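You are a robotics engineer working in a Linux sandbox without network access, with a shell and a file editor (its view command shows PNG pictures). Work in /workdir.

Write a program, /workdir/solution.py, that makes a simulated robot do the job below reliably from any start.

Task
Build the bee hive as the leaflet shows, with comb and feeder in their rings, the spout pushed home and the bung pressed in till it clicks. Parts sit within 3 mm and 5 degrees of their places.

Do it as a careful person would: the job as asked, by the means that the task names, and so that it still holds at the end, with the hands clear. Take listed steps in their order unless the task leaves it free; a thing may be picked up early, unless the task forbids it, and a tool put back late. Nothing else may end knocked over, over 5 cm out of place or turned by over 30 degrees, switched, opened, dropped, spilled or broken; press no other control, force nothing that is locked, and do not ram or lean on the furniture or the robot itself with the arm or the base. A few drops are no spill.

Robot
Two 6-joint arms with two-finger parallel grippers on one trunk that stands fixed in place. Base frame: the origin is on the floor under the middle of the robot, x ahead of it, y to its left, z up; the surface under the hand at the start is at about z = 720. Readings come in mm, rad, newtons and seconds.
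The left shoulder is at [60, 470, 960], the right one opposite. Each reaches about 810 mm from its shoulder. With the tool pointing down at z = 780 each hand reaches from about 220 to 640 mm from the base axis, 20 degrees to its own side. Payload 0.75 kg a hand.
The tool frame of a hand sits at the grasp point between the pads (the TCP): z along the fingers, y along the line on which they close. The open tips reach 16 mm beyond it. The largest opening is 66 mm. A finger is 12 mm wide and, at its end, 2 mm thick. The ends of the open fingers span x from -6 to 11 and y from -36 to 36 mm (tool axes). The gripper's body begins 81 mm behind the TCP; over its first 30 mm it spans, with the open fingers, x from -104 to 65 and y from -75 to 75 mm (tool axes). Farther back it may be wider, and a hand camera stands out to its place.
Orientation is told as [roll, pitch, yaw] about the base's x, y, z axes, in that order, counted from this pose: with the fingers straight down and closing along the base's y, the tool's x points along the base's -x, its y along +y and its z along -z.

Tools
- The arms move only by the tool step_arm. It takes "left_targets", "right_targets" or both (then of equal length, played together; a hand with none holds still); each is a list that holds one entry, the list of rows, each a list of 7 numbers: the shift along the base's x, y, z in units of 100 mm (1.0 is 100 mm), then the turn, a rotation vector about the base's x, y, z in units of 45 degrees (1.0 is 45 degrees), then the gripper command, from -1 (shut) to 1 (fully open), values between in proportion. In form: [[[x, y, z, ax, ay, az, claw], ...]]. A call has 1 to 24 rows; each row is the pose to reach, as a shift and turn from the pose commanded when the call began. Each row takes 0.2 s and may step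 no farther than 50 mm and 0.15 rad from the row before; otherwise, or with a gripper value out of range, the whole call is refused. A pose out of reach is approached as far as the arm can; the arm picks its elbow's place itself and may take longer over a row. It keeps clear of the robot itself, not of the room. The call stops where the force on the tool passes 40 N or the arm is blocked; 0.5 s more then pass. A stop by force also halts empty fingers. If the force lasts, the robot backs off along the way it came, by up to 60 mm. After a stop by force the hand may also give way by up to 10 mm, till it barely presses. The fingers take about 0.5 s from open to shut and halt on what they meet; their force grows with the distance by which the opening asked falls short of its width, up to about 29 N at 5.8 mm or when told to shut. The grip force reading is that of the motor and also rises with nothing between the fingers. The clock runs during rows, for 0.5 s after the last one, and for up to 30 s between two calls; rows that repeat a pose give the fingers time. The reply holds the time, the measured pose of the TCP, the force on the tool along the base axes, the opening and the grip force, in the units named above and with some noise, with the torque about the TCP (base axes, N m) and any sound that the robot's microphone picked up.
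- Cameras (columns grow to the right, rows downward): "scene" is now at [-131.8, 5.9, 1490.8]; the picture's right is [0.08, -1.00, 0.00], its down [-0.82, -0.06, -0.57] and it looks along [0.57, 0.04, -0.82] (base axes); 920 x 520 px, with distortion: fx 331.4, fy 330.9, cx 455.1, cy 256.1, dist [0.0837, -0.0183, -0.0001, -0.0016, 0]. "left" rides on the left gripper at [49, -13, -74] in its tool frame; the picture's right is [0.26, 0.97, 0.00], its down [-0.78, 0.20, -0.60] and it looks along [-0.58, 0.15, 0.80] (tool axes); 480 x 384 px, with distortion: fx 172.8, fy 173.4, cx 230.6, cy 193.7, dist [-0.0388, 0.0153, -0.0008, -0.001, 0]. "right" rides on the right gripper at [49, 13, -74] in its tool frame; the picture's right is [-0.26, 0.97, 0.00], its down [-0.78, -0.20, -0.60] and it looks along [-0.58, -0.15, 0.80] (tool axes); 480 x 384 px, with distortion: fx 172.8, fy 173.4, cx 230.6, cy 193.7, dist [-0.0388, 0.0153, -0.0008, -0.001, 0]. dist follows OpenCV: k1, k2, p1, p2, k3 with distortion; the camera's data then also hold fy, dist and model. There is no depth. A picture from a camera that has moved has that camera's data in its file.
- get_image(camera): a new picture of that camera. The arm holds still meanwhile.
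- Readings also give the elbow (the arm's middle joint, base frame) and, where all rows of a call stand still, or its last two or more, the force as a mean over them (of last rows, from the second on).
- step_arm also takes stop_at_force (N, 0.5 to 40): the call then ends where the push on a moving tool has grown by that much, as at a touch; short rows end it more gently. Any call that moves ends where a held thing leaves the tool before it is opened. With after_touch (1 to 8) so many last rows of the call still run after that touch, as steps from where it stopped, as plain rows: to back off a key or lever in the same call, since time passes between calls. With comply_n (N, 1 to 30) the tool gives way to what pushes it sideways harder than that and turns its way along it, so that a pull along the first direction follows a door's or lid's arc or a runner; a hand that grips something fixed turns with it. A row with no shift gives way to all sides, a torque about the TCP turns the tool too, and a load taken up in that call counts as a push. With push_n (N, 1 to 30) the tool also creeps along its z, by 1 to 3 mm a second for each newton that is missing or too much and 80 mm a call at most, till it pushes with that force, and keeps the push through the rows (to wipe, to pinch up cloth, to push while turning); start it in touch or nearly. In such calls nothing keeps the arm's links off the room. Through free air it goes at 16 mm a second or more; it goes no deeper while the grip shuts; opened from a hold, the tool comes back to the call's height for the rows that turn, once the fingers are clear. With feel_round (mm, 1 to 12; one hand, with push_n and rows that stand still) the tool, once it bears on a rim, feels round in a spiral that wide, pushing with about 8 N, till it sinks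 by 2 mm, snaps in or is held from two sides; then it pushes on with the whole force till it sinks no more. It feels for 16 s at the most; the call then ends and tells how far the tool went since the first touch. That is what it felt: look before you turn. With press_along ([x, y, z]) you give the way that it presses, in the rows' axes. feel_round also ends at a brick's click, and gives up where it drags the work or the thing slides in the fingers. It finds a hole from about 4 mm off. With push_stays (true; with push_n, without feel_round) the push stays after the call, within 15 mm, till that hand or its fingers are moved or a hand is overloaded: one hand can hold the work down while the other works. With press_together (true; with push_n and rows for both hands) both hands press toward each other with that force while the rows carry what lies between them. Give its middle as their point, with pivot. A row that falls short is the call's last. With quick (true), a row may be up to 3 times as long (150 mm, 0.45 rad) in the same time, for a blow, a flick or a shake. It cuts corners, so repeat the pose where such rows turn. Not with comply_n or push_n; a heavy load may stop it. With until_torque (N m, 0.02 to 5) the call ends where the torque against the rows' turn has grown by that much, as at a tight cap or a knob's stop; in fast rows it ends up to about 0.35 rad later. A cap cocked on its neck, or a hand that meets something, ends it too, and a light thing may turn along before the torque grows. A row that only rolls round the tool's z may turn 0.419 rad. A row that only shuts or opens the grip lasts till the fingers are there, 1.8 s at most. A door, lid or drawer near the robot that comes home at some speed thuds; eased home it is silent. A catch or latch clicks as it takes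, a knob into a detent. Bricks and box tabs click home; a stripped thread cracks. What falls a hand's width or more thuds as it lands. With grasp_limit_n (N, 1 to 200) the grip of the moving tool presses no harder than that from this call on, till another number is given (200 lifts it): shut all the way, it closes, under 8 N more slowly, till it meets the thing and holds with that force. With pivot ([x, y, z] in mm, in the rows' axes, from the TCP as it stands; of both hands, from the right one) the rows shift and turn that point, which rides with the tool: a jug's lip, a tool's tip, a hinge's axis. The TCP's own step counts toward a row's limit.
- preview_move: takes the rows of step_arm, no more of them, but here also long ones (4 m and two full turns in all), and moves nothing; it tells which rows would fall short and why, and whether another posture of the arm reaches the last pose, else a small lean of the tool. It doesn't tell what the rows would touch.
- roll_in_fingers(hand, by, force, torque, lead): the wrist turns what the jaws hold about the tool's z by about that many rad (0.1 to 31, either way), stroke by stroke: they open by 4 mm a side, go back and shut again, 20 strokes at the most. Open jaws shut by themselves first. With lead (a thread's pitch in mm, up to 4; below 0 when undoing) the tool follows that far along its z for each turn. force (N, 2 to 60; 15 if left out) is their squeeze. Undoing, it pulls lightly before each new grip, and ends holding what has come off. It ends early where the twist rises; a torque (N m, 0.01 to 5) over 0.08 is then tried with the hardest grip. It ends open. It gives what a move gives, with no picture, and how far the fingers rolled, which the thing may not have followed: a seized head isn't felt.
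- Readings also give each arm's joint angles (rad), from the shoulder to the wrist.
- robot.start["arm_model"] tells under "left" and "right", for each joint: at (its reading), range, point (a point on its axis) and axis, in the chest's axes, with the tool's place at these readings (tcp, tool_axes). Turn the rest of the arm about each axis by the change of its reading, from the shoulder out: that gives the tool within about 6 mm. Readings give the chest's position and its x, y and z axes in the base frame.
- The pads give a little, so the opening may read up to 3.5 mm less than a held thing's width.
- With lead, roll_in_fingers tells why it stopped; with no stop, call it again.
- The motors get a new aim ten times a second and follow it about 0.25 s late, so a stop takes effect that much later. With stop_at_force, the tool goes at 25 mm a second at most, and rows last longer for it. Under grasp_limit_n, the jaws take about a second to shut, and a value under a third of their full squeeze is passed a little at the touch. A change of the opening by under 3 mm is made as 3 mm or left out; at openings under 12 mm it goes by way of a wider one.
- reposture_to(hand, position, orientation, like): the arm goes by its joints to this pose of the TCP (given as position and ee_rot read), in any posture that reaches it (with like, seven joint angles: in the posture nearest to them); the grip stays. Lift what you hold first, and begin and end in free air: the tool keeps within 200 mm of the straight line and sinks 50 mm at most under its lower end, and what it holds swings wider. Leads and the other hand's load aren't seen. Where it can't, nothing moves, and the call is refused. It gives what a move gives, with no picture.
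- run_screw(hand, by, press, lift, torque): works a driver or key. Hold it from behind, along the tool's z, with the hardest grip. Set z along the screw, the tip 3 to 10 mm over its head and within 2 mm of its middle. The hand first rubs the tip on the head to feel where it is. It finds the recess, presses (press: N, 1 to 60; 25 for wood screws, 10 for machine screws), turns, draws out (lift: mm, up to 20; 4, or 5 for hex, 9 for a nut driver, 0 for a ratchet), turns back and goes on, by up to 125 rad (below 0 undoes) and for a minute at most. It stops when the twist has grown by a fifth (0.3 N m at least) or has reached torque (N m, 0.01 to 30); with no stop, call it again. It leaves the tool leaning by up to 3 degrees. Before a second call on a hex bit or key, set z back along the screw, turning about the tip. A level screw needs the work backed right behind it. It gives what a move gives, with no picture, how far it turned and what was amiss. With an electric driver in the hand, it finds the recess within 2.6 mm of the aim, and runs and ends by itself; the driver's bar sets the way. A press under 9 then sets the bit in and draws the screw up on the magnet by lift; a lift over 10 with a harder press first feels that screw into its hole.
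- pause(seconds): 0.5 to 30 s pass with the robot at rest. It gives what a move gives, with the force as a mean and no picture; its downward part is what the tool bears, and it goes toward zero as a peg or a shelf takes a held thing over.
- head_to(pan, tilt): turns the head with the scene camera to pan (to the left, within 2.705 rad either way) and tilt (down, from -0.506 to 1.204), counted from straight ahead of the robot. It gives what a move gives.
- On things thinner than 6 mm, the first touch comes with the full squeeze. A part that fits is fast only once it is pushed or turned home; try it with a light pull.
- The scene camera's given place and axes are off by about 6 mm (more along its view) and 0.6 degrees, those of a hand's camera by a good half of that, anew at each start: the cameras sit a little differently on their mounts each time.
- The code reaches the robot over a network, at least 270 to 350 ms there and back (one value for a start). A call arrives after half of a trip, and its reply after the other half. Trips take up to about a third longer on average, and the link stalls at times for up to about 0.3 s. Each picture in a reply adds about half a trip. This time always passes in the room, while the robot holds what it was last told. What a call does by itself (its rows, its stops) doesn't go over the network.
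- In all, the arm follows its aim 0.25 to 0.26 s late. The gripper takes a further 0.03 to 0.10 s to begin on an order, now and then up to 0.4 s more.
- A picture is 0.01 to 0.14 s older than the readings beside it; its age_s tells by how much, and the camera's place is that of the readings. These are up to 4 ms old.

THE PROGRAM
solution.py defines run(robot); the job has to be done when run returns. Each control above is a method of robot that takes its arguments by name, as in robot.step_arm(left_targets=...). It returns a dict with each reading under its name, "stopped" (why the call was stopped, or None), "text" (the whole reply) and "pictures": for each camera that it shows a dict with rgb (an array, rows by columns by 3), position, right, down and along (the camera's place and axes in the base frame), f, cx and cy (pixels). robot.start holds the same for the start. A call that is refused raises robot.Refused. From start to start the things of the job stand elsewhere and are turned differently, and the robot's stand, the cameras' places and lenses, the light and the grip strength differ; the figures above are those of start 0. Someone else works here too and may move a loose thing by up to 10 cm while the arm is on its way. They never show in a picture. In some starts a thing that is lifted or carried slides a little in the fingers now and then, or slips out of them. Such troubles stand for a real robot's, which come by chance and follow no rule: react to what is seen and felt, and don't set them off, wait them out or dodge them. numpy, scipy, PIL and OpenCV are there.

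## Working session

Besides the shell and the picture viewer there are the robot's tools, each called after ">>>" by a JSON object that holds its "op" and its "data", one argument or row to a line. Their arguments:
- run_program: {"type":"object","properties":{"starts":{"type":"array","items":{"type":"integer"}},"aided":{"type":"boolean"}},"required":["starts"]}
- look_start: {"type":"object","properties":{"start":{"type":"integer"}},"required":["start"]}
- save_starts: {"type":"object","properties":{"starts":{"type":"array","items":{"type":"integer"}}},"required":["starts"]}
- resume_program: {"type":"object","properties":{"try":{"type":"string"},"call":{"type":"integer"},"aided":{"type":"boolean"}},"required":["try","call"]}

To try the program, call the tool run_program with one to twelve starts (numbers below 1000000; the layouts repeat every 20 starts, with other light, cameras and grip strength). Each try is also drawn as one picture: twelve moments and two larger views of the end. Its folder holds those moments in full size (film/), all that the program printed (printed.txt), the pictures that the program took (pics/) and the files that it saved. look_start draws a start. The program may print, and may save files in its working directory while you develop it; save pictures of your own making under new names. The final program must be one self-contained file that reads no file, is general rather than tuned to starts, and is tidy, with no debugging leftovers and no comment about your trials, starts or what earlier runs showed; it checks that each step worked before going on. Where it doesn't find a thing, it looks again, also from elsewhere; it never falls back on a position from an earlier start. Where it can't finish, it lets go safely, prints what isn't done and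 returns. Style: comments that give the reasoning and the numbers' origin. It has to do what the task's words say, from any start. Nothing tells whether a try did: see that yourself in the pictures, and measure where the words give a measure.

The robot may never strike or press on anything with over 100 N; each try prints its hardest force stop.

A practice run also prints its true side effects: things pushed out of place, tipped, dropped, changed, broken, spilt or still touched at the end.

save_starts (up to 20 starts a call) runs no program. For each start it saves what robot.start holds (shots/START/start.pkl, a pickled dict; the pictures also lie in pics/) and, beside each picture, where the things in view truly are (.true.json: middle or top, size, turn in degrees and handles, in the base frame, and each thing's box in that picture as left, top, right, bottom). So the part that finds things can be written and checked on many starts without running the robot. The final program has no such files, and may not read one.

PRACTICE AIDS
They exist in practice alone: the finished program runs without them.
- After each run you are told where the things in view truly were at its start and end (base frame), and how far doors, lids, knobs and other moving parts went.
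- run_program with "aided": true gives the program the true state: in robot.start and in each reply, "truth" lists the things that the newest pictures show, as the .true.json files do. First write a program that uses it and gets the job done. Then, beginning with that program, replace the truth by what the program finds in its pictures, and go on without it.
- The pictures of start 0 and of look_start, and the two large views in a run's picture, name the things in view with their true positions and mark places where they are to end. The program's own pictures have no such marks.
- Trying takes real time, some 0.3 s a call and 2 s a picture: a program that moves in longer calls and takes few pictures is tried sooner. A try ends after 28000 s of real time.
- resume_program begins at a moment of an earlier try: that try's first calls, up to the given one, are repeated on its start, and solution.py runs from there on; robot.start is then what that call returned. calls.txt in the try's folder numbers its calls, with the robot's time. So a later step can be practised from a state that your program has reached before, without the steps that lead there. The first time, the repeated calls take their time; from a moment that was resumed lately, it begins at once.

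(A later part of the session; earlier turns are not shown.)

```bash
cd /workdir; cat src/d_arm.py src/f_rig.py
```

```text
# ---------------------------------------------------------------- the arms
# Link lengths and joint ranges are those of robot.start['arm_model'].

SHOULDER = {'left': np.array([60.0, 470, 960]), 'right': np.array([60.0, -470, 960])}
MIRROR = {'left': -1, 'right': 1}       # the left arm counts joints 1, 4 and 6 the other way
UPPER_ARM, FOREARM, WRIST_TO_TCP = np.array([60.0, 0, 300]), 300.0, 199.8
JOINT_RANGE = np.array([[-3.05, -1.81, 0.03, -3.05, -1.83, -3.05],
                        [3.05, 1.22, 3.10, 3.05, 2.19, 3.05]])
DOWN = turn(Y, 180)                     # the tool's pose at roll = pitch = yaw = 0
# A finger's half width and thickness along the tool's z; its middle is at x = 3.
FINGER = np.array([[-75, 23, 26], [-45, 30, 26], [-20, 17, 19], [0, 10, 8.5], [16, 5.2, 2]])
FULL_OPENING = 66.0
PAD = shift(3, 0, 8)                    # midway between the spots with which the fingers hold
GRIPPER = [box(-22, 26, -75, 75, -103, -72),        # the fingers' rail
           box(26, 60, -36, 36, -100, -73),         # the camera
           box(-104, -22, -40, 40, -150, -100),     # the housing
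           box(-40, 45, -45, 45, -200, -100)]       # motor and wrist


def links(side, q):
    """Points on the six joints' axes, these axes, and the tool's pose."""
    sign = MIRROR[side]
    A = rot(Z * sign * q[0])
    B = A @ rot(Y * q[1])
    C = B @ rot(Y * q[2])
    D = C @ rot(Z * sign * q[3])
    R = D @ rot(Y * q[4]) @ rot(Z * sign * q[5])
    shoulder = SHOULDER[side]
    elbow = shoulder + B @ UPPER_ARM
    wrist = elbow + C[:, 2] * FOREARM
    return (np.array([shoulder, shoulder, elbow, wrist, wrist, wrist]),
            np.array([sign * Z, A[:, 1], A[:, 1], sign * C[:, 2], D[:, 1], sign * R[:, 2]]),
            pose(R, wrist + R[:, 2] * WRIST_TO_TCP))


def forward(side, q):
    return links(side, q)[2]


def jacobian(side, q, point=0 * Z):
    """The twist about a point, in base axes, that each joint gives the tool."""
    points, axes, _ = links(side, q)
    return np.c_[np.cross(axes, point - points), axes].T


def inverse(side, T):
    """Joint angles with the elbow up and the wrist bent forward, or None."""
    wrist = T[:3, 3] - T[:3, 2] * WRIST_TO_TCP - SHOULDER[side]
    a, b, c = norm(UPPER_ARM), FOREARM, norm(wrist)
    if not 50 < c < a + b:
        return None
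    azimuth = np.arctan2(wrist[1], wrist[0])
    zenith = np.arccos(wrist[2] / c)
    upper = zenith - np.arccos((a * a + c * c - b * b) / (2 * a * c))
    upper -= np.arctan2(UPPER_ARM[0], UPPER_ARM[2])
    fore = zenith + np.arccos((b * b + c * c - a * a) / (2 * b * c))
    M = (rot(Z * azimuth) @ rot(Y * fore)).T @ T[:3, :3]
    sign = MIRROR[side]
    return np.array([sign * azimuth, upper, fore - upper, sign * np.arctan2(M[1, 2], M[0, 2]),
                     np.arccos(np.clip(M[2, 2], -1, 1)), sign * np.arctan2(M[2, 1], -M[2, 0])])


def finger_size(z):
    return np.interp(z, FINGER[:, 0], FINGER[:, 1]), np.interp(z, FINGER[:, 0], FINGER[:, 2])


def arm_solids(side, q, opening, margin=0):
    """The arm as groups for Solids; the links are cylinders of 45 mm radius."""
    points, _, tool = links(side, q)
    hand = list(GRIPPER)
    cuts = (16, 8, 0, -10, -20, -45, -75)
    for z1, z0 in zip(cuts, cuts[1:]):
        width, thickness = np.maximum(finger_size(z0), finger_size(z1))
        hand += [box(PAD[0, 3] - width - margin, PAD[0, 3] + width + margin,
                     s * (opening / 2 - margin), s * (opening / 2 + thickness + margin),
                     z0, z1 + margin) for s in (-1, 1)]
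    return [(tool, hand)] + [(pose(aligning(Z, b - a), a), [post(0, 0, 45, -30, norm(b - a) + 30)])
                             for a, b in (points[1:3], points[2:4])]


def hand_points(opening):
    """Points on the hand's skin in the tool's frame, and the extra room each needs."""
    fingers = []
    for z in (16, 10, 3, -5, -14, -24, -34, -45, -58, -70):
        width, thickness = finger_size(z)
        fingers += [(PAD[0, 3] + x * width, s * (opening / 2 + y * thickness), z) for s in (-1, 1)
                    for x, y in ((-1, 0), (0, 0), (1, 0), (-0.6, 1), (0.6, 1))]
    body = np.vstack([box_edges(solid, 16)[:, :3] for solid in GRIPPER])
    return np.vstack([fingers, body]), np.r_[np.zeros(len(fingers)), np.full(len(body), 5.0)]


# ---------------------------------------------------------------- moving

STIFFNESS = np.array([120, 190, 190, 90, 90, 60]) * 1e3     # N mm per rad of lag
# N, from the parts' volumes; the small ones are too light to matter.
WEIGHT = {'blue frame': 3.3, 'green frame': 2.8, 'first yellow frame': 2.6,
          'second yellow frame': 2.6, 'lid': 2.2, 'comb': 0.4}
ROOM = 15.0     # mm kept between a travelling hand and everything else
PARK = {side: shift(280, SHOULDER[side][1], 1080) @ DOWN for side in SIDES}


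def other_side(side):
    return SIDES[side == 'left']


def strain(q):
    """How awkward a posture is; inf near a joint's stop, the stretched arm or wrist."""
    if q is None or q[2] < 0.62 or q[4] < 0.25:
        return np.inf
    margin = np.minimum(q - JOINT_RANGE[0], JOINT_RANGE[1] - q).min()
    if margin < 0.06:
        return np.inf
    return (2 * max(0, 0.95 - q[2]) + max(0, 0.6 - q[4]) + max(0, q[4] - 1.8)
            + 10 * max(0, 0.16 - margin) + 0.15 * q[3] ** 2 + 0.04 * q[5] ** 2)


def raised(side, T, rise):
    """The pose lifted, and drawn in as far as keeps the wrist within 585 mm."""
    T = shift(0, 0, rise) @ T
    wrist = T[:3, 3] - T[:3, 2] * WRIST_TO_TCP - SHOULDER[side]
    excess = norm(wrist[:2]) - np.sqrt(max(585 ** 2 - wrist[2] ** 2, 0))
    return shift(*-unit(wrist[:2]) * np.clip(excess, 0, rise), 0) @ T


def distance_apart(A, B):
    """mm between two poses, a rad counting as the 300 mm of a row's limits."""
    x = twist(inv(A) @ B)
    return max(norm(x[:3]), 300 * norm(x[3:]))


def straight(side, A, B, step):
    """Postures along the straight line from A (left out) to B; None if one is out of reach."""
    n = int(np.ceil(distance_apart(A, B) / step + 1e-6))
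    path = [inverse(side, between(A, B, k / n)) for k in range(1, n + 1)]
    return None if any(q is None for q in path) else path


def sweep(side, qa, qb, step):
    """Postures from qa (left out) to qb, evenly in the joints, at most step apart."""
    poses = [forward(side, q) for q in np.linspace(qa, qb, 7)]
    longest = 6.2 * max(map(distance_apart, poses, poses[1:]))
    n = int(np.ceil(max(longest, 250 * np.abs(qb - qa).max()) / step + 1e-6))
    return list(np.linspace(qa, qb, n + 1)[1:])


def stroked(side, q, point, stroke):
    """The posture with the wrist turned so that a point of the tool makes a level stroke.

    The wrist has little play, unlike the big joints. A stroke is (x, y, turn about z),
    the turn counted by its way at a frame's pegs, some 50 mm from the middle.
    """
    J = jacobian(side, q, apply(forward(side, q), point))[[0, 1, 5], 3:] * [[1], [1], [50]]
    return q + np.r_[0, 0, 0, np.linalg.pinv(J, 0.05) @ stroke]


def star(reach):
    """Ten growing strokes, out and back through the middle in ever new directions."""
    return [out * reach * min(1, (k + 2) / 6) * np.array([np.cos(2.4 * k), np.sin(2.4 * k), 0.3 * (k % 3 - 1)])
            for k in range(10) for out in (1, 0)]


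class Rig:
    """The robot together with the estimate. Poses and postures here are true ones."""

    def __init__(self, robot):
        self.robot, self.world = robot, World()
        self.asked = dict.fromkeys(SIDES, FULL_OPENING)
        self.aim, self.trim, self.mount, self.clicked = {}, {}, {}, False
        self.take(robot.start)
        self.take_aim()
        for side in SIDES:
            told = Picture(side, robot.start['pictures'][side]).told
            self.mount[side] = inv(forward(side, self.world.q[side])) @ told
            self.world.put(f'{side} camera', side, self.mount[side], spread(3, 0.3))

    def take_aim(self):
        """At the start and after a stop, the robot commands what keeps the arms where they are.

        aim is the commanded posture, trim the part of the lag that slack() misses.
        """
        for side, q in self.world.q.items():
            self.aim[side], self.trim[side] = q + self.slack(side, q)[0], np.zeros(6)

    def take(self, reply):
        """Takes in a reply. Its tool poses are finer than its joint angles."""
        self.reply = reply
        self.clicked |= any(sound in str(reply.get('heard')) for sound in ('snap', 'click'))
        for side in SIDES:
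            roll, pitch, yaw = reply[f'{side}_ee_rot']
            T = pose(rot(Z * yaw) @ rot(Y * pitch) @ rot(X * roll), reply[f'{side}_position'])
            q, coarse = inverse(side, T @ DOWN), np.delete(reply[f'{side}_joint angles'], 2)
            self.world.read(side, coarse if q is None or np.abs(q - coarse).max() > 0.03 else q)
            self.world.opening[side] = reply[f'{side}_opening']

    def picture(self, camera):
        picture = Picture(camera, self.robot.get_image(camera=camera)['pictures'][camera])
        picture.prepare()
        if camera in SIDES:     # the arm may have crept since its last reading
            q = inverse(camera, picture.told @ inv(self.mount[camera]))
            if q is not None and np.abs(q - self.world.q[camera]).max() < 0.05:
                self.world.read(camera, q)
        return picture

    def held(self, side):
        return next((name for name, parent in self.world.parent.items()
                     if parent == side and name in SHAPES), None)

    # -- clearance

    def obstacles(self, side, leave_out=(), more=()):
        """All that this hand and its load must keep off."""
        (_, right), (back, left) = self.world.area()
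        room = [box(-500, 1500, -1500, 1500, 0, TABLE_Z),
                box(-500, 190, -1500, 1500, 0, 840),                # the robot's platform
                box(back + 10, 1500, -1500, 1500, 0, 1000),         # the leaflet
                box(250, 1500, right - 35, -1500, 0, 900),          # the next table, with a mill's crank
                box(250, 1500, right - 130, -1500, 0, 1400),        # the mill
                box(250, 1500, left + 250, 1500, 0, 1100)]          # the counter
        room += [post(*shoulder[:2], 110, 0, 1010) for shoulder in SHOULDER.values()]
        groups = self.world.groups((side, self.held(side), *leave_out))
        return Solids(groups + [(np.eye(4), room)] + list(more))

    def clearance(self, side, path, obstacles, opening=None, load=None):
        """The least room along a path; load holds further points in the tool's frame."""
        points, extra = hand_points(self.world.opening[side] if opening is None else opening)
        least = np.inf
        for q in path:
            joints, _, T = links(side, q)
            forearm = np.linspace(joints[2], joints[3], 7)
            least = min(least, (obstacles.distance(apply(T, points)) - extra).min(),
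                        obstacles.distance(forearm, 120).min() - 45)
            if load is not None:
                least = min(least, obstacles.distance(apply(T, load)).min())
            if least < 0:
                break
        return least

    def load(self, side):
        name = self.held(side)
        return apply(self.world.local[name], SHAPES[name].skin) if name else None

    # -- commands

    def slack(self, side, q):
        """Sag and play of the joints, in rad.

        At rest the command minus the reading is the sag plus or minus the play, by
        the way the joint last moved. Both grow with the weight that a joint bears.
        """
        points, _, T = links(side, q)
        out = (norm(points[3, :2] - SHOULDER[side][:2]) / 550) ** 2
        sag = np.array([0, -5 - 15 * out, -12 - 4 * out, 0, 3, 0]) * 1e-3
        play = np.array([5.5, 4 + 11 * out, 7, 2.3, 1.5, 3.3]) * 1e-3
        name = self.held(side)
        if name in WEIGHT:
            centre = apply(T @ self.world.local[name], SHAPES[name].centre)
            bend = WEIGHT[name] * jacobian(side, q, centre)[2] / STIFFNESS
            return sag + bend, play + 0.3 * np.abs(bend)
        return sag, play

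    def command(self, side, commands, hold=0, **options):
        """Plays commanded postures as rows. A stop or a slip ends it with a Setback."""
        rows = []
        for q in commands:
            rows += sweep(side, rows[-1] if rows else self.aim[side], q, 44)
        rows += rows[-1:] * hold
        claw = 2 * self.asked[side] / FULL_OPENING - 1
        while rows:
            chunk, rows, A = rows[:24], rows[24:], forward(side, self.aim[side])
            poses = [forward(side, q) for q in chunk]
            targets = [np.r_[(T[:3, 3] - A[:3, 3]) / 100,
                             rotvec(T[:3, :3] @ A[:3, :3].T) / (45 * DEG), claw].tolist() for T in poses]
            openings = dict(self.world.opening)
            self.take(self.robot.step_arm(**{f'{side}_targets': [targets]}, **options))
            self.aim[side] = chunk[-1]
            if self.reply['stopped']:
                self.take_aim()
                raise Setback(f'the {side} arm {self.reply["stopped"]}')
            for hand in SIDES:
                if self.held(hand) and self.world.opening[hand] < openings[hand] - 3.5:
                    raise Setback(f'the {self.held(hand)} slips from the fingers')

    def drive(self, side, path, free=True, hold=0):
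        """Follows postures, one a row, each joint's command leading by its sag and play.

        Where nothing can hold the hand back (free), the lag that remains mends the trim.
        Rows count from the robot's own command, so a lag after long moves also mends the aim.
        """
        start = q = self.world.q[side]
        sag, play = self.slack(side, q)
        way = np.clip((self.aim[side] - q - sag - self.trim[side]) / play, -1, 1)
        commands = []
        for target in path - self.world.error(side):
            moves = np.abs(target - q) > 4e-4
            way = np.where(moves, np.sign(target - q), way)
            if not commands:    # all joints take up their play first, to set off together
                commands.append(q + sag + self.trim[side] + way * play)
            self.trim[side] *= np.exp(-np.abs(target - q).max())
            q = np.where(moves, target, q)
            sag, play = self.slack(side, q)
            commands.append(q + sag + self.trim[side] + way * play)
        self.command(side, commands, hold)
        if distance_apart(forward(side, q), forward(side, self.world.q[side])) > 25:
            raise Setback(f'the {side} arm is held back')
        if free:
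            lag = (q - self.world.q[side]) * (q != start)
            self.trim[side] += 0.4 * lag
            self.aim[side] = self.aim[side] - 0.2 * lag * (len(path) > 6)

    def press(self, side, T, force, reach=0):
        """Presses down with the tips, by leading the joints till their springs give that force.

        Under load the hand drifts aside, so 2 N a mm steer it back over the pose T.
        Strokes of the wrist then free what has wedged.
        """
        q, tips = self.world.q[side], 16 * Z
        drift = (apply(self.world.pose(side), tips) - apply(T, tips)) * (1, 1, 0)
        load = -force * Z - np.clip(2 * drift, -5, 5)
        lead = load @ jacobian(side, q, apply(forward(side, q), tips))[:3] / STIFFNESS
        sag, play = self.slack(side, q)
        command = q + sag + lead + np.clip(lead, -play, play)
        rocking = [stroked(side, command, tips, stroke) for stroke in star(reach)[4:12] if reach]
        self.command(side, [*np.linspace(self.aim[side], command, 4)[1:], *rocking], hold=3)

    def grip(self, side, opening, force=200):
        self.asked[side] = opening
        self.command(side, [self.aim[side]], hold=2, grasp_limit_n=force)

    def slide(self, side, T, step=12, free=True):
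        """Moves the tool straight to T, by step mm a row."""
        path = straight(side, self.world.pose(side), T, step)
        if path is None or np.abs(np.diff([self.world.joints(side)] + path, axis=0)).max() > 1:
            raise Setback(f'the {side} arm cannot go straight there')
        self.drive(side, path, free, hold=1)

    def lift(self, side, rise):
        self.slide(side, raised(side, self.world.pose(side), rise))

    def settle(self, side, T, point, tolerance=(0.7, 0.7, 2), axes=np.eye(3)):
        """Brings a point that rides on the tool to where it is with the tool at T.

        The tolerances hold along the given axes. Every move of the three big joints
        ends about a millimetre at random, so as few of them as possible take part,
        and the wrist does the rest at the price of a slight tilt.
        """
        scale = np.r_[tolerance, [0.6 * DEG] * 3]
        turned = np.kron(np.eye(2), axes.T) / scale[:, None]
        aim = apply(T @ inv(self.world.pose(side)), point)
        on_tool = apply(inv(T), aim)
        for _ in range(3):
            now, q = self.world.pose(side), self.world.joints(side)
            error = turned @ np.r_[aim - apply(now, on_tool), rotvec(T[:3, :3] @ now[:3, :3].T)]
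            if np.abs(error).max() < 1:
                return True
            J = turned @ jacobian(side, q, apply(now, on_tool))
            options = []
            for big in itertools.product((False, True), repeat=3):
                used = np.array(big + (True,) * 3)
                step = np.zeros(6)
                step[used] = np.linalg.lstsq(J[:, used], error, rcond=None)[0]
                options.append((norm(error - J @ step) ** 2 + 1.0 * sum(big), step))
            self.drive(side, [q + min(options, key=first)[1]], hold=1)
        return False

    def wiggle(self, side, poses, point, strokes):
        """Makes for the poses while the wrist strokes a point, one stroke to each pose."""
        on_tool, path = apply(inv(self.world.pose(side)), point), [inverse(side, T) for T in poses]
        if any(q is None for q in path):
            raise Setback(f'the {side} arm cannot go there')
        self.drive(side, [stroked(side, q, on_tool, stroke) for q, stroke in zip(path, strokes)], False, 1)

    def travel(self, side, goal, opening=None):
        """Goes to a posture by the lowest way that keeps clear: up, across and down."""
        if goal is None:
            raise NoWay(f'the {side} arm does not reach so far')
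        if opening is not None:
            self.asked[side] = opening
        start, load, obstacles = self.world.joints(side), self.load(side), self.obstacles(side)
        span = self.world.opening[side] if self.held(side) else self.asked[side]
        A, B = forward(side, start), forward(side, goal)
        step = 30 if self.held(side) else 42
        ends = [self.clearance(side, [q], obstacles, span, load) for q in (start, goal)]
        if ends[1] < 2:
            raise NoWay(f'no room for the {side} hand there')
        park = inverse(side, PARK[side])
        for vias, level in itertools.product(([], [park]), (0, 30, 60, 100, 150, 210, 280)):
            rises = [max(0, min(A[2, 3], B[2, 3]) + level - T[2, 3]) for T in (A, B)]
            up, down = (straight(side, T, raised(side, T, rise), step) if rise else []
                        for T, rise in zip((A, B), rises))
            if up is None or down is None:
                continue
            up, down = [start] + up, down[::-1] + [goal]
            if max(np.abs(np.diff(leg, axis=0)).max(initial=0) for leg in (up, down)) > 0.6:
                continue
            stops = [up[-1], *vias, down[0]]
            across = [q for a, b in zip(stops, stops[1:]) for q in sweep(side, a, b, step)]
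            if (self.clearance(side, across, obstacles, span, load) >= min(ROOM, max(ends) - 2, level + min(ends) - 2)
                    and all(self.clearance(side, leg, obstacles, span, load) >= min(ROOM, end - 2)
                            for leg, end in zip((up, down), ends))):
                return self.drive(side, up[1:] + across + down[1:], hold=1)
        raise NoWay(f'no clear way for the {side} arm')

    def park(self, side):
        """Takes an arm to its waiting place, after the other one if that bars the way."""
        if distance_apart(self.world.pose(side), PARK[side]) > 60:
            try:
                self.travel(side, inverse(side, PARK[side]))
            except NoWay:
                for hand in (other_side(side), side):
                    self.travel(hand, inverse(hand, PARK[hand]))

    def viewpoint(self, side, target, distances, azimuths, elevations, cost, more=(), room=25):
        """A free posture whose camera has the target in sight, clear of the fingers.

        The azimuths are those of the camera as seen from the target. cost(q, azimuth)
        adds the caller's wishes; more holds groups that will stand in the way.
        """
        mount = self.world.local[f'{side} camera']
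        look = mount[:3, :3] @ unit(np.array([0, -0.4, 1]))     # the picture's upper half
        options = []
        for (i, distance), azimuth, (k, elevation) in itertools.product(
                enumerate(distances), azimuths, enumerate(elevations)):
            out = (turn(Z, azimuth) @ turn(Y, -elevation))[:3, 0]
            eye = target + distance * out
            for roll in range(0, 360, 20):
                R = rot(out * roll * DEG) @ aligning(look, -out)
                q = inverse(side, pose(R, eye - R @ mount[:3, 3]))
                if strain(q) < np.inf:
                    options.append((strain(q) + cost(q, azimuth) + 0.4 * (i + k), q, eye))
        obstacles, between_us = self.obstacles(side, more=more), self.obstacles(side)
        for _, q, eye in sorted(options, key=first):
            if (not between_us.hide((target + 0.35 * (eye - target))[None], eye)[0]
                    and self.clearance(side, [q], obstacles, FULL_OPENING) >= room):
                return q
        return None
```

```bash
cd /workdir; sed -n 1,430p src/g_job.py
```

```text
# ---------------------------------------------------------------- the job

# On what and where each part belongs, in the leaflet's order. The frames are 60,
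# 45, 40 and 40 high, and a honey frame's bottom is 5 thick. Every part goes in
# along its own -z.
SEATS = {
    'comb': ('floor', shift(0, 0, FLOOR_H)),
    'blue frame': ('floor', shift(0, 0, FLOOR_H)),
    'spout': ('blue frame', shift(0, SPOUT_SHANK - HALF, HOLE_Z) @ turn(X, 90) @ turn(Z, 90)),
    'green frame': ('blue frame', shift(0, 0, 60)),
    'first yellow frame': ('green frame', shift(0, 0, 45)),
    'second yellow frame': ('first yellow frame', shift(0, 0, 40)),
    'feeder': ('second yellow frame', shift(0, 0, 5)),
    'lid': ('second yellow frame', shift(0, 0, 40)),
    'bung': ('lid', shift(0, 0, LID_H - BUNG_SHANK)),
}
# How far before its seat a part first meets the ring, the pegs or the hole.
GUIDE = dict.fromkeys(SEATS, PEG_H) | {'comb': 5, 'feeder': 4, 'spout': SPOUT_SHANK, 'bung': BUNG_SHANK}
# From how far before its seat it is brought straight in, clear of the comb and the walls.
BEFORE = {name: GUIDE[name] + 19 for name in SEATS} | {'blue frame': 45, 'feeder': 55}
LEANS = range(-50, 51, 10)
AROUND = range(0, 360, 20)
ATTEMPTS = 6
FOUND = 0.2     # the least search score that is worth a closer look


def grasp(point, azimuth, lean):
    """The tool's pose with its pads at this point.

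    It leans about the line on which the fingers close, so the pads stay upright.
    """
    return shift(*point) @ turn(Z, azimuth) @ turn(Y, lean) @ DOWN @ inv(PAD)


def tiptoe(point, azimuth, lean):
    """Like grasp(), with the fingertips' lowest spot at the point."""
    corner = FINGER[-1, 1] * np.clip(lean / 20, -1, 1)
    return shift(0, 0, FINGER[-1, 1] * abs(np.sin(lean * DEG)) - corner * np.sin(lean * DEG)) @ \
        grasp(point, azimuth, lean) @ shift(corner, 0, -8)


def grasps(name):
    """The ways to hold a part, in its own frame, and its width between the pads."""
    if name == 'lid':       # by a batten, the tips 2.5 mm over the plate
        return [grasp((0, y, LID_H + 10.5), azimuth, lean)
                for y in (-49.3, 49.3) for azimuth in (0, 180) for lean in LEANS], 18
    if name == 'floor':     # across its ring, only to drag it
        return [tiptoe((0, 0, FLOOR_H), azimuth, lean) for azimuth in AROUND for lean in LEANS[1:-1]], 62
    if name == 'spout':     # from behind by its rear half, leaving the shank free
        return [inv(IN_CHOCKS) @ grasp((-15, 0, 12), azimuth, sign * lean)
                for azimuth, sign in ((0, -1), (180, 1)) for lean in range(10, 51, 10)], 22
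    if SHAPES[name].round:
        # So high that the tips stay clear of the rings and the lid.
        z, width = {'comb': (17.5, 48), 'feeder': (19, 33), 'bung': (25, 27.6)}[name]
        return [grasp((0, 0, z), azimuth, lean) for azimuth in AROUND for lean in LEANS], width
    # By a wall; a peg fits between the pads. Leaning far, the hand moves off the next wall.
    z = SHAPES[name].edges[:, 2].max() - PEG_H - 17
    return [turn(Z, wall) @ shift(0, -PEG_X, z) @ turn(Z, azimuth)
            @ grasp((-0.5 * (lean - np.clip(lean, -30, 30)), 0, 0), 0, lean)
            for wall in (0, 90, 180, 270) for azimuth in (0, 180) for lean in LEANS], HALF - INNER


def alike(name, T):
    """The poses in which a part is as well placed as in T."""
    if name in ('blue frame', 'floor'):
        return [T]
    return [T @ turn(Z, angle) for angle in (AROUND if SHAPES[name].round else (0, 180))]


def nearest(name, T, goal):
    """The goal turned about its axis as near to the pose T as serves equally well."""
    if SHAPES[name].round:
        return goal @ turn(Z, heading((inv(goal) @ T)[:3, 0]))
    return max(alike(name, goal), key=lambda G: G[:3, 0] @ T[:3, 0])


def miss(name, T, goal):
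    """The offset along the goal's axes and the degrees by which a part misses it."""
    D = inv(nearest(name, T, goal)) @ T
    return (inv(goal) @ T)[:3, 3], norm(rotvec(D[:3, :3])) / DEG


class Job(Rig):

    def __init__(self, robot):
        super().__init__(robot)
        self.built = []
        self.inspected = set()      # loose parts seen from near by since they last moved
        self.source = {}            # where each part was last picked up; only these may have fallen
        self.chocks = self.drawn = None     # the spout's pose in its chocks, and drawn back from them
        self.views = 0

    # -- finding the parts

    def loose(self):
        return [name for name in self.world.parts() if name not in BOARDS and not self.world.parent[name]]

    def lay_out(self, name, T):
        self.world.put(name, None, T, spread(5, 4))
        self.world.slip(name, 11)
        self.inspected.discard(name)

    def overview(self):
        """Parks the arms and brings the layout up to date from the scene camera."""
        world = self.world
        for side in SIDES:
            self.park(side)
        picture = self.picture('scene')
        if 'scene camera' not in world.local:
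            world.put('scene camera', None, picture.told, spread(6, 0.6))
        new = []
        for name in SHAPES:
            if world.parent.get(name) or (name == 'floor' and self.built):
                continue
            score = 0
            if name in world.local:
                sight, T = world.sight(picture, name), world.relative('scene camera', name)[0]
                score = sight.match(T, 2)[0]
                if score > 2 * FOUND or sight.edges(T)[1] < 0.6 or name in BOARDS or world.aloft(name):
                    continue
            found = world.search(picture, name)
            if found and found[0][0] > max(FOUND, 1.5 * score):
                self.lay_out(name, found[0][1])
                new.append(name)
        for name in new:
            world.stand(name)
            world.track(picture, name)

    def spot(self, picture, name, untwin=False):
        """Finds a loose part in a hand's picture, also if it has been moved."""
        world = self.world
        if name != 'floor' and world.aloft(name):
            self.see_hive(picture, (1, 5))
        if world.track(picture, name, untwin):
            return True
        for score, T in world.search(picture, name, [(world.pose(name)[:3, 3], 130)], name in self.source)[:3]:
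            before = copy.deepcopy(world.__dict__)
            self.lay_out(name, T)
            world.stand(name)
            if score > FOUND and world.track(picture, name, True):
                return True
            world.__dict__ = before
        return False

    def inspect(self, name, side):
        """Looks at a part from near by, at the blue frame from its front or back; tells whether it is there."""
        world, shape = self.world, SHAPES[name]
        for _ in range(4):
            T = world.pose(name)
            azimuths, elevations = range(0, 360, 30), (60, 75, 45)
            if name == 'blue frame':
                azimuths = [heading(T[:3, 0]) + a + b for a in (-90, 90) for b in (-35, 0, 35)]
                elevations = (50, 40)
            # Rolling the wrist from view to view sets its errors apart from the camera's.
            self.views += 1
            roll, twirl = (0, 1.3, -1.3)[self.views % 3], (0.5, -0.5)[self.views % 2]
            q = self.viewpoint(side, apply(T, shape.centre), np.array([130, 165, 210]) + shape.radius,
                               azimuths, elevations,
                               lambda q, _: 0.4 * abs(q[5] - roll) + 0.5 * abs(q[3] - twirl),
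                               room=25 + 3 * np.sqrt(world.doubt(None, side)[:3, :3].trace() / 3))
            if q is None:
                return False
            self.travel(side, q, FULL_OPENING)
            if not self.spot(self.picture(side), name, untwin=True):
                return False
            D = inv(T) @ world.pose(name)
            if norm(D[:3, 3]) < 40 and (name != 'blue frame' or abs(D[0, 0]) > 0.8):
                self.inspected.add(name)
                return True
        return False

    def nearer_side(self, name):
        middle = np.mean(self.world.area(), 0)[1]
        return 'left' if self.world.pose(name)[1, 3] > middle else 'right'

    def inspect_anyhow(self, name):
        side = self.nearer_side(name)
        for side in (side, other_side(side)):
            self.park(other_side(side))
            if self.inspect(name, side):
                return True
        return False

    def wide_views(self):
        """Pictures of the whole table: from the head, then from each hand at two places."""
        for side in SIDES:
            self.park(side)
        yield self.picture('scene')
        low, high = self.world.area()
        for side, share in zip(np.repeat(SIDES, 2), (0.85, 0.6, 0.15, 0.4)):
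            self.park(other_side(side))
            target = np.r_[low + (0.5, share) * (high - low), TABLE_Z]
            q = self.viewpoint(side, target, (330, 400), AROUND, (75, 60), lambda *_: 0)
            if q is not None:
                self.travel(side, q, FULL_OPENING)
                yield self.picture(side)

    def make_sure_of(self, name):
        """Sees a part from near by. If it isn't where it seemed, searches the table for it."""
        world = self.world
        if name in self.inspected or (name in world.local and self.inspect_anyhow(name)):
            return
        world.forget(name)
        for picture in self.wide_views():
            for score, T in world.search(picture, name, fallen=name in self.source)[:1]:
                if score > FOUND:
                    self.lay_out(name, T)
                    world.stand(name)
                    if self.inspect_anyhow(name):
                        return
                    world.forget(name)
        raise Setback(f'the {name} is nowhere to be seen')

    def survey(self):
        """Finds all parts. Seeing each from near by also calibrates the arms."""
        if not all(board in self.world.local for board in BOARDS):
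            raise Setback('the two boards are not to be seen')
        for side in SIDES:
            for name in self.loose():
                if name == 'floor' or (self.nearer_side(name) == side and name not in self.inspected):
                    self.inspect(name, side)
            self.park(side)
        for name in ('floor', *SEATS):
            self.make_sure_of(name)
        self.chocks = self.world.pose('spout')

    def see_hive(self, picture, slides=(0,)):
        """Fits the hive's top parts that show well; tells whether any did."""
        world = self.world
        names = [name for name in ['floor'] + self.built if not SHAPES[name].round][::-1][:3]
        shown = [name for name in names if len(world.sight(picture, name).edges(
            world.relative(f'{picture.camera} camera', name)[0])[0]) > 20]
        return world.follow(picture, shown, 'floor', slides)

    def find_hive(self, side):
        """Measures the hive anew with a hand that has a clear view. A touch may have shoved it."""
        if not self.see_hive(self.picture(side), (1, 5, 15, 30)):
            raise Setback('the hive is not where it was')

    def see(self, side, name):
        """Fits the hive and a part on it or on its way there; tells whether the part showed."""
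        picture = self.picture(side)
        self.see_hive(picture)
        return self.world.follow(picture, [name], name, (0, 4, 8))

    # -- taking hold

    def plan(self, name, ways, goals=(), rise=0, ignore=(), here=None):
        """The hand and grasp that serve best both where the part is and at one of the goals."""
        here, (choices, width) = self.world.pose(name) if here is None else here, ways
        options = []
        for side, (index, G) in itertools.product(SIDES, enumerate(choices)):
            T = here @ G
            take = [inverse(side, T @ shift(0, 0, -back)) for back in (0, 25, 55)]
            cost = max(map(strain, take)) + 1.5 * (1 + T[2, 2])
            for goal in (goals or [here]) if cost < np.inf else ():
                give = [inverse(side, goal @ shift(0, 0, z) @ G) for z in (0, rise)]
                options.append((cost + max(map(strain, give)), side, index, take, give, goal))
        obstacles = {side: self.obstacles(side, [name, *ignore, *SIDES]) for side in SIDES}
        itself = Solids([(here, SHAPES[name].solids)])
        good, room_here, opening = [], {}, min(width + 20, FULL_OPENING)
        for cost, side, index, take, give, goal in sorted(options, key=first):
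            if cost == np.inf or (good and cost > min(good, key=first)[0]):
                break
            if (side, index) not in room_here:
                room_here[side, index] = min(self.clearance(side, take, obstacles[side], opening),
                                             self.clearance(side, take[:1], itself, opening) + 4)
            room = room_here[side, index]
            if room > 3:
                room = min(room, self.clearance(side, give, obstacles[side], min(width + 12, opening)))
            if room > 3:
                good.append((cost + 0.1 * max(0, 9 - room), side, choices[index], goal))
        if not good:
            raise Setback(f'no way to grasp the {name}')
        return min(good, key=first)[1:]

    def feasible(self, *arguments, **options):
        try:
            return bool(self.plan(*arguments, **options))
        except Setback:
            return False

    def reach(self, side, name, G, opening, near=24, tolerance=1.5):
        """Brings the hand to so near before the grasp G, looking at the part last thing."""
        world = self.world
        self.park(other_side(side))
        self.travel(side, inverse(side, world.pose(name) @ G @ shift(0, 0, -55)), opening)
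        planned, seen = world.pose(name) @ G, True
        if world.parent[name]:
            self.find_hive(side)
        else:
            world.slip(name, 1)
            seen = self.spot(self.picture(side), name)
        T = world.pose(name) @ G
        if not seen or distance_apart(T, planned) > 25:
            raise Setback(f'the {name} is not where it was')
        self.slide(side, T @ shift(0, 0, -near))
        self.settle(side, T @ shift(0, 0, -near), world.pose(side)[:3, 3], (tolerance, tolerance, 2.5))
        return T

    def shut(self, side, name, width, force=200):
        self.source[name] = self.world.pose(name)
        self.grip(side, 0, force)
        if not width - 5 < self.world.opening[side] < width + 3:
            self.world.loosen(name, spread(5, 3))
            self.drawn = None
            raise Setback(f'the fingers missed the {name}')

    def pick(self, side, name, G):
        world, width = self.world, grasps(name)[1]
        T = self.reach(side, name, G, min(width + 20, FULL_OPENING))
        self.slide(side, T, 8)
        self.settle(side, T, world.pose(side)[:3, 3], (1.2, 1.2, 1.5))
        self.shut(side, name, width)
        world.pinch(name, side, G)
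        self.lift(side, 25)

    def let_go(self, side, name, parent, rise=35):
        self.grip(side, min(grasps(name)[1] + 12, FULL_OPENING))
        self.world.attach(name, parent, spread(2, 2))
        self.lift(side, rise)

    def tool_for(self, name, goal):
        """The tool's pose that puts the held part at the goal."""
        T = self.world.pose(name)
        if T[:3, 0] @ goal[:3, 0] > 0.97:       # a round part needn't be turned the last bit
            goal = nearest(name, T, goal)
        return goal @ inv(self.world.local[name])

    def set_down(self, side, name, goal):
        world = self.world
        self.travel(side, inverse(side, shift(0, 0, 25) @ self.tool_for(name, goal)))
        world.follow(self.picture(side), [name], name, (2, 4, 8))
        T = self.tool_for(name, goal)
        self.slide(side, shift(0, 0, 8) @ T)
        self.slide(side, shift(0, 0, -1.5) @ T, 4, free=False)
        self.let_go(side, name, None)
        world.loosen(name, spread(2, 2))
        world.stand(name)
        self.inspected.discard(name)

    def free_places(self, name, keep_off):
        """A few poses on level ground near the site, away from the other parts and these points."""
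        world, shape, site = self.world, SHAPES[name], self.site()[:3, 3]
        rest, groups = shape.rests[0], world.groups((name, *BOARDS, *SIDES))
        groups += [(world.pose(board), SHAPES[board].solids[1:]) for board in BOARDS]
        groups += [(shift(*point), [post(0, 0, 115, 0, 40)]) for point in keep_off]
        groups.append((self.chocks, [post(0, 0, 35, 0, 110)]))      # room to grasp the spout from behind
        others, size = Solids(groups), norm(apply(rest, shape.skin)[:, :2]).max()
        low, high = world.area()
        spots = []
        for point in grid(*map(np.arange, low + (45 + size, 130), high - (110, 130), (15, 15)), [0]):
            room = others.distance(point[None] + (TABLE_Z + 24) * Z, 200)[0] - size
            heights = {world.ground(name, shift(*point + 12 * np.array([x, y, 0])) @ rest)
                       for x in (-1, 1) for y in (-1, 1) if room > 8}
            if len(heights) == 1 and None not in heights:
                point[2] = heights.pop()
                spots.append((norm(point - site) - 4 * min(room, 55), shift(*point)))
        chosen = []
        for _, F in sorted(spots, key=first):
            if all(norm(F[:3, 3] - other[:3, 3]) > 60 for other in chosen):
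                chosen.append(F)
        return [F @ turn(Z, angle) @ rest for F in chosen[:6] for angle in AROUND[::2]]

    def relocate(self, name, goals):
        if not goals:
            raise Setback(f'no better place for the {name}')
        side, G, goal = self.plan(name, grasps(name), goals, 25)
        self.pick(side, name, G)
        self.set_down(side, name, goal)

    def make_room(self, name, ways):
        """Sets a part's nearest neighbours aside while they leave no way to grasp it."""
        world, here = self.world, self.world.pose(name)[:3, 3]
        others = set(self.loose()) - {name, 'floor', 'spout'}
        for other in sorted(others, key=lambda other: norm(world.pose(other)[:3, 3] - here))[:2]:
            if not self.feasible(name, ways) and self.feasible(name, ways, ignore=others):
                self.make_sure_of(other)
                self.relocate(other, self.free_places(other, [here, world.pose('floor')[:3, 3]]))

    def make_handy(self, name, goals, rise):
        """Plans a part's way to one of the goals. If no grasp serves both ends, it first
        turns the part where it stands or sets it down elsewhere."""
        world, ways = self.world, grasps(name)
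        self.make_room(name, ways)
        with contextlib.suppress(Setback):
            return self.plan(name, ways, goals, rise)
        if SHAPES[name].round or world.aloft(name):
            places = self.free_places(name, [world.pose('floor')[:3, 3]])
        else:
            places = [world.pose(name) @ turn(Z, angle) for angle in (90, 180, 270)]
            places = [T for T in places if self.feasible(name, ways, goals, rise, here=T)]
        self.relocate(name, places)
        self.make_sure_of(name)
        return self.plan(name, ways, goals, rise)

    # -- the floor

    def site(self):
        """Where the floor is to lie: between the boards, near the table's front edge.

        There both arms reach the top of the hive. The entrance faces the left
        shoulder, so that this arm pushes the spout straight away from itself.
        """
        centre = np.mean([self.world.pose(board)[:3, 3] for board in BOARDS], 0) - 80 * X
        return shift(*centre[:2], TABLE_Z) @ turn(Z, heading(SHOULDER['left'] - centre) + 90)

    def clear_site(self):
        """Sets the small parts aside that lie in the floor's way or next to the site."""
        site = self.site()
        way = np.linspace(apply(self.world.pose('floor'), SHAPES['floor'].centre), site[:3, 3], 8)
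        keep_off = np.vstack([way, apply(site, -45 * Y)])
        for name in ('feeder', 'bung', 'comb'):
            if norm(keep_off - self.world.pose(name)[:3, 3]).min() < 112 + SHAPES[name].radius:
                self.make_sure_of(name)
                self.relocate(name, self.free_places(name, keep_off))

    def plan_drag(self, goal):
        """The hand, grasp and course that bring the floor nearest to the goal."""
        world, shape = self.world, SHAPES['floor']
        here, middle = world.pose('floor'), shift(*shape.centre)
        A, B = here @ middle, goal @ middle
        way, angle = B[:3, 3] - A[:3, 3], wrap(heading(B[:3, 0]) - heading(A[:3, 0]))
        solids = Solids(world.groups(('floor', *SIDES)))
        skin = np.vstack([box_edges(solid, 12)[:, :3] for solid in shape.solids[-2:]])
        turns = [angle * share for share in (1, 0.75, 0.5, 0.3, 0.15, 0)]
        turns += [-np.sign(angle) * step for step in (90, 60, 30)] if abs(angle) > 120 else []
        courses = []
        for share, degrees in itertools.product((1, 0.5, 0), turns):
            left = (1 - share) * norm(way) + min(abs(wrap(angle - degrees)), 170) * 0.9
```

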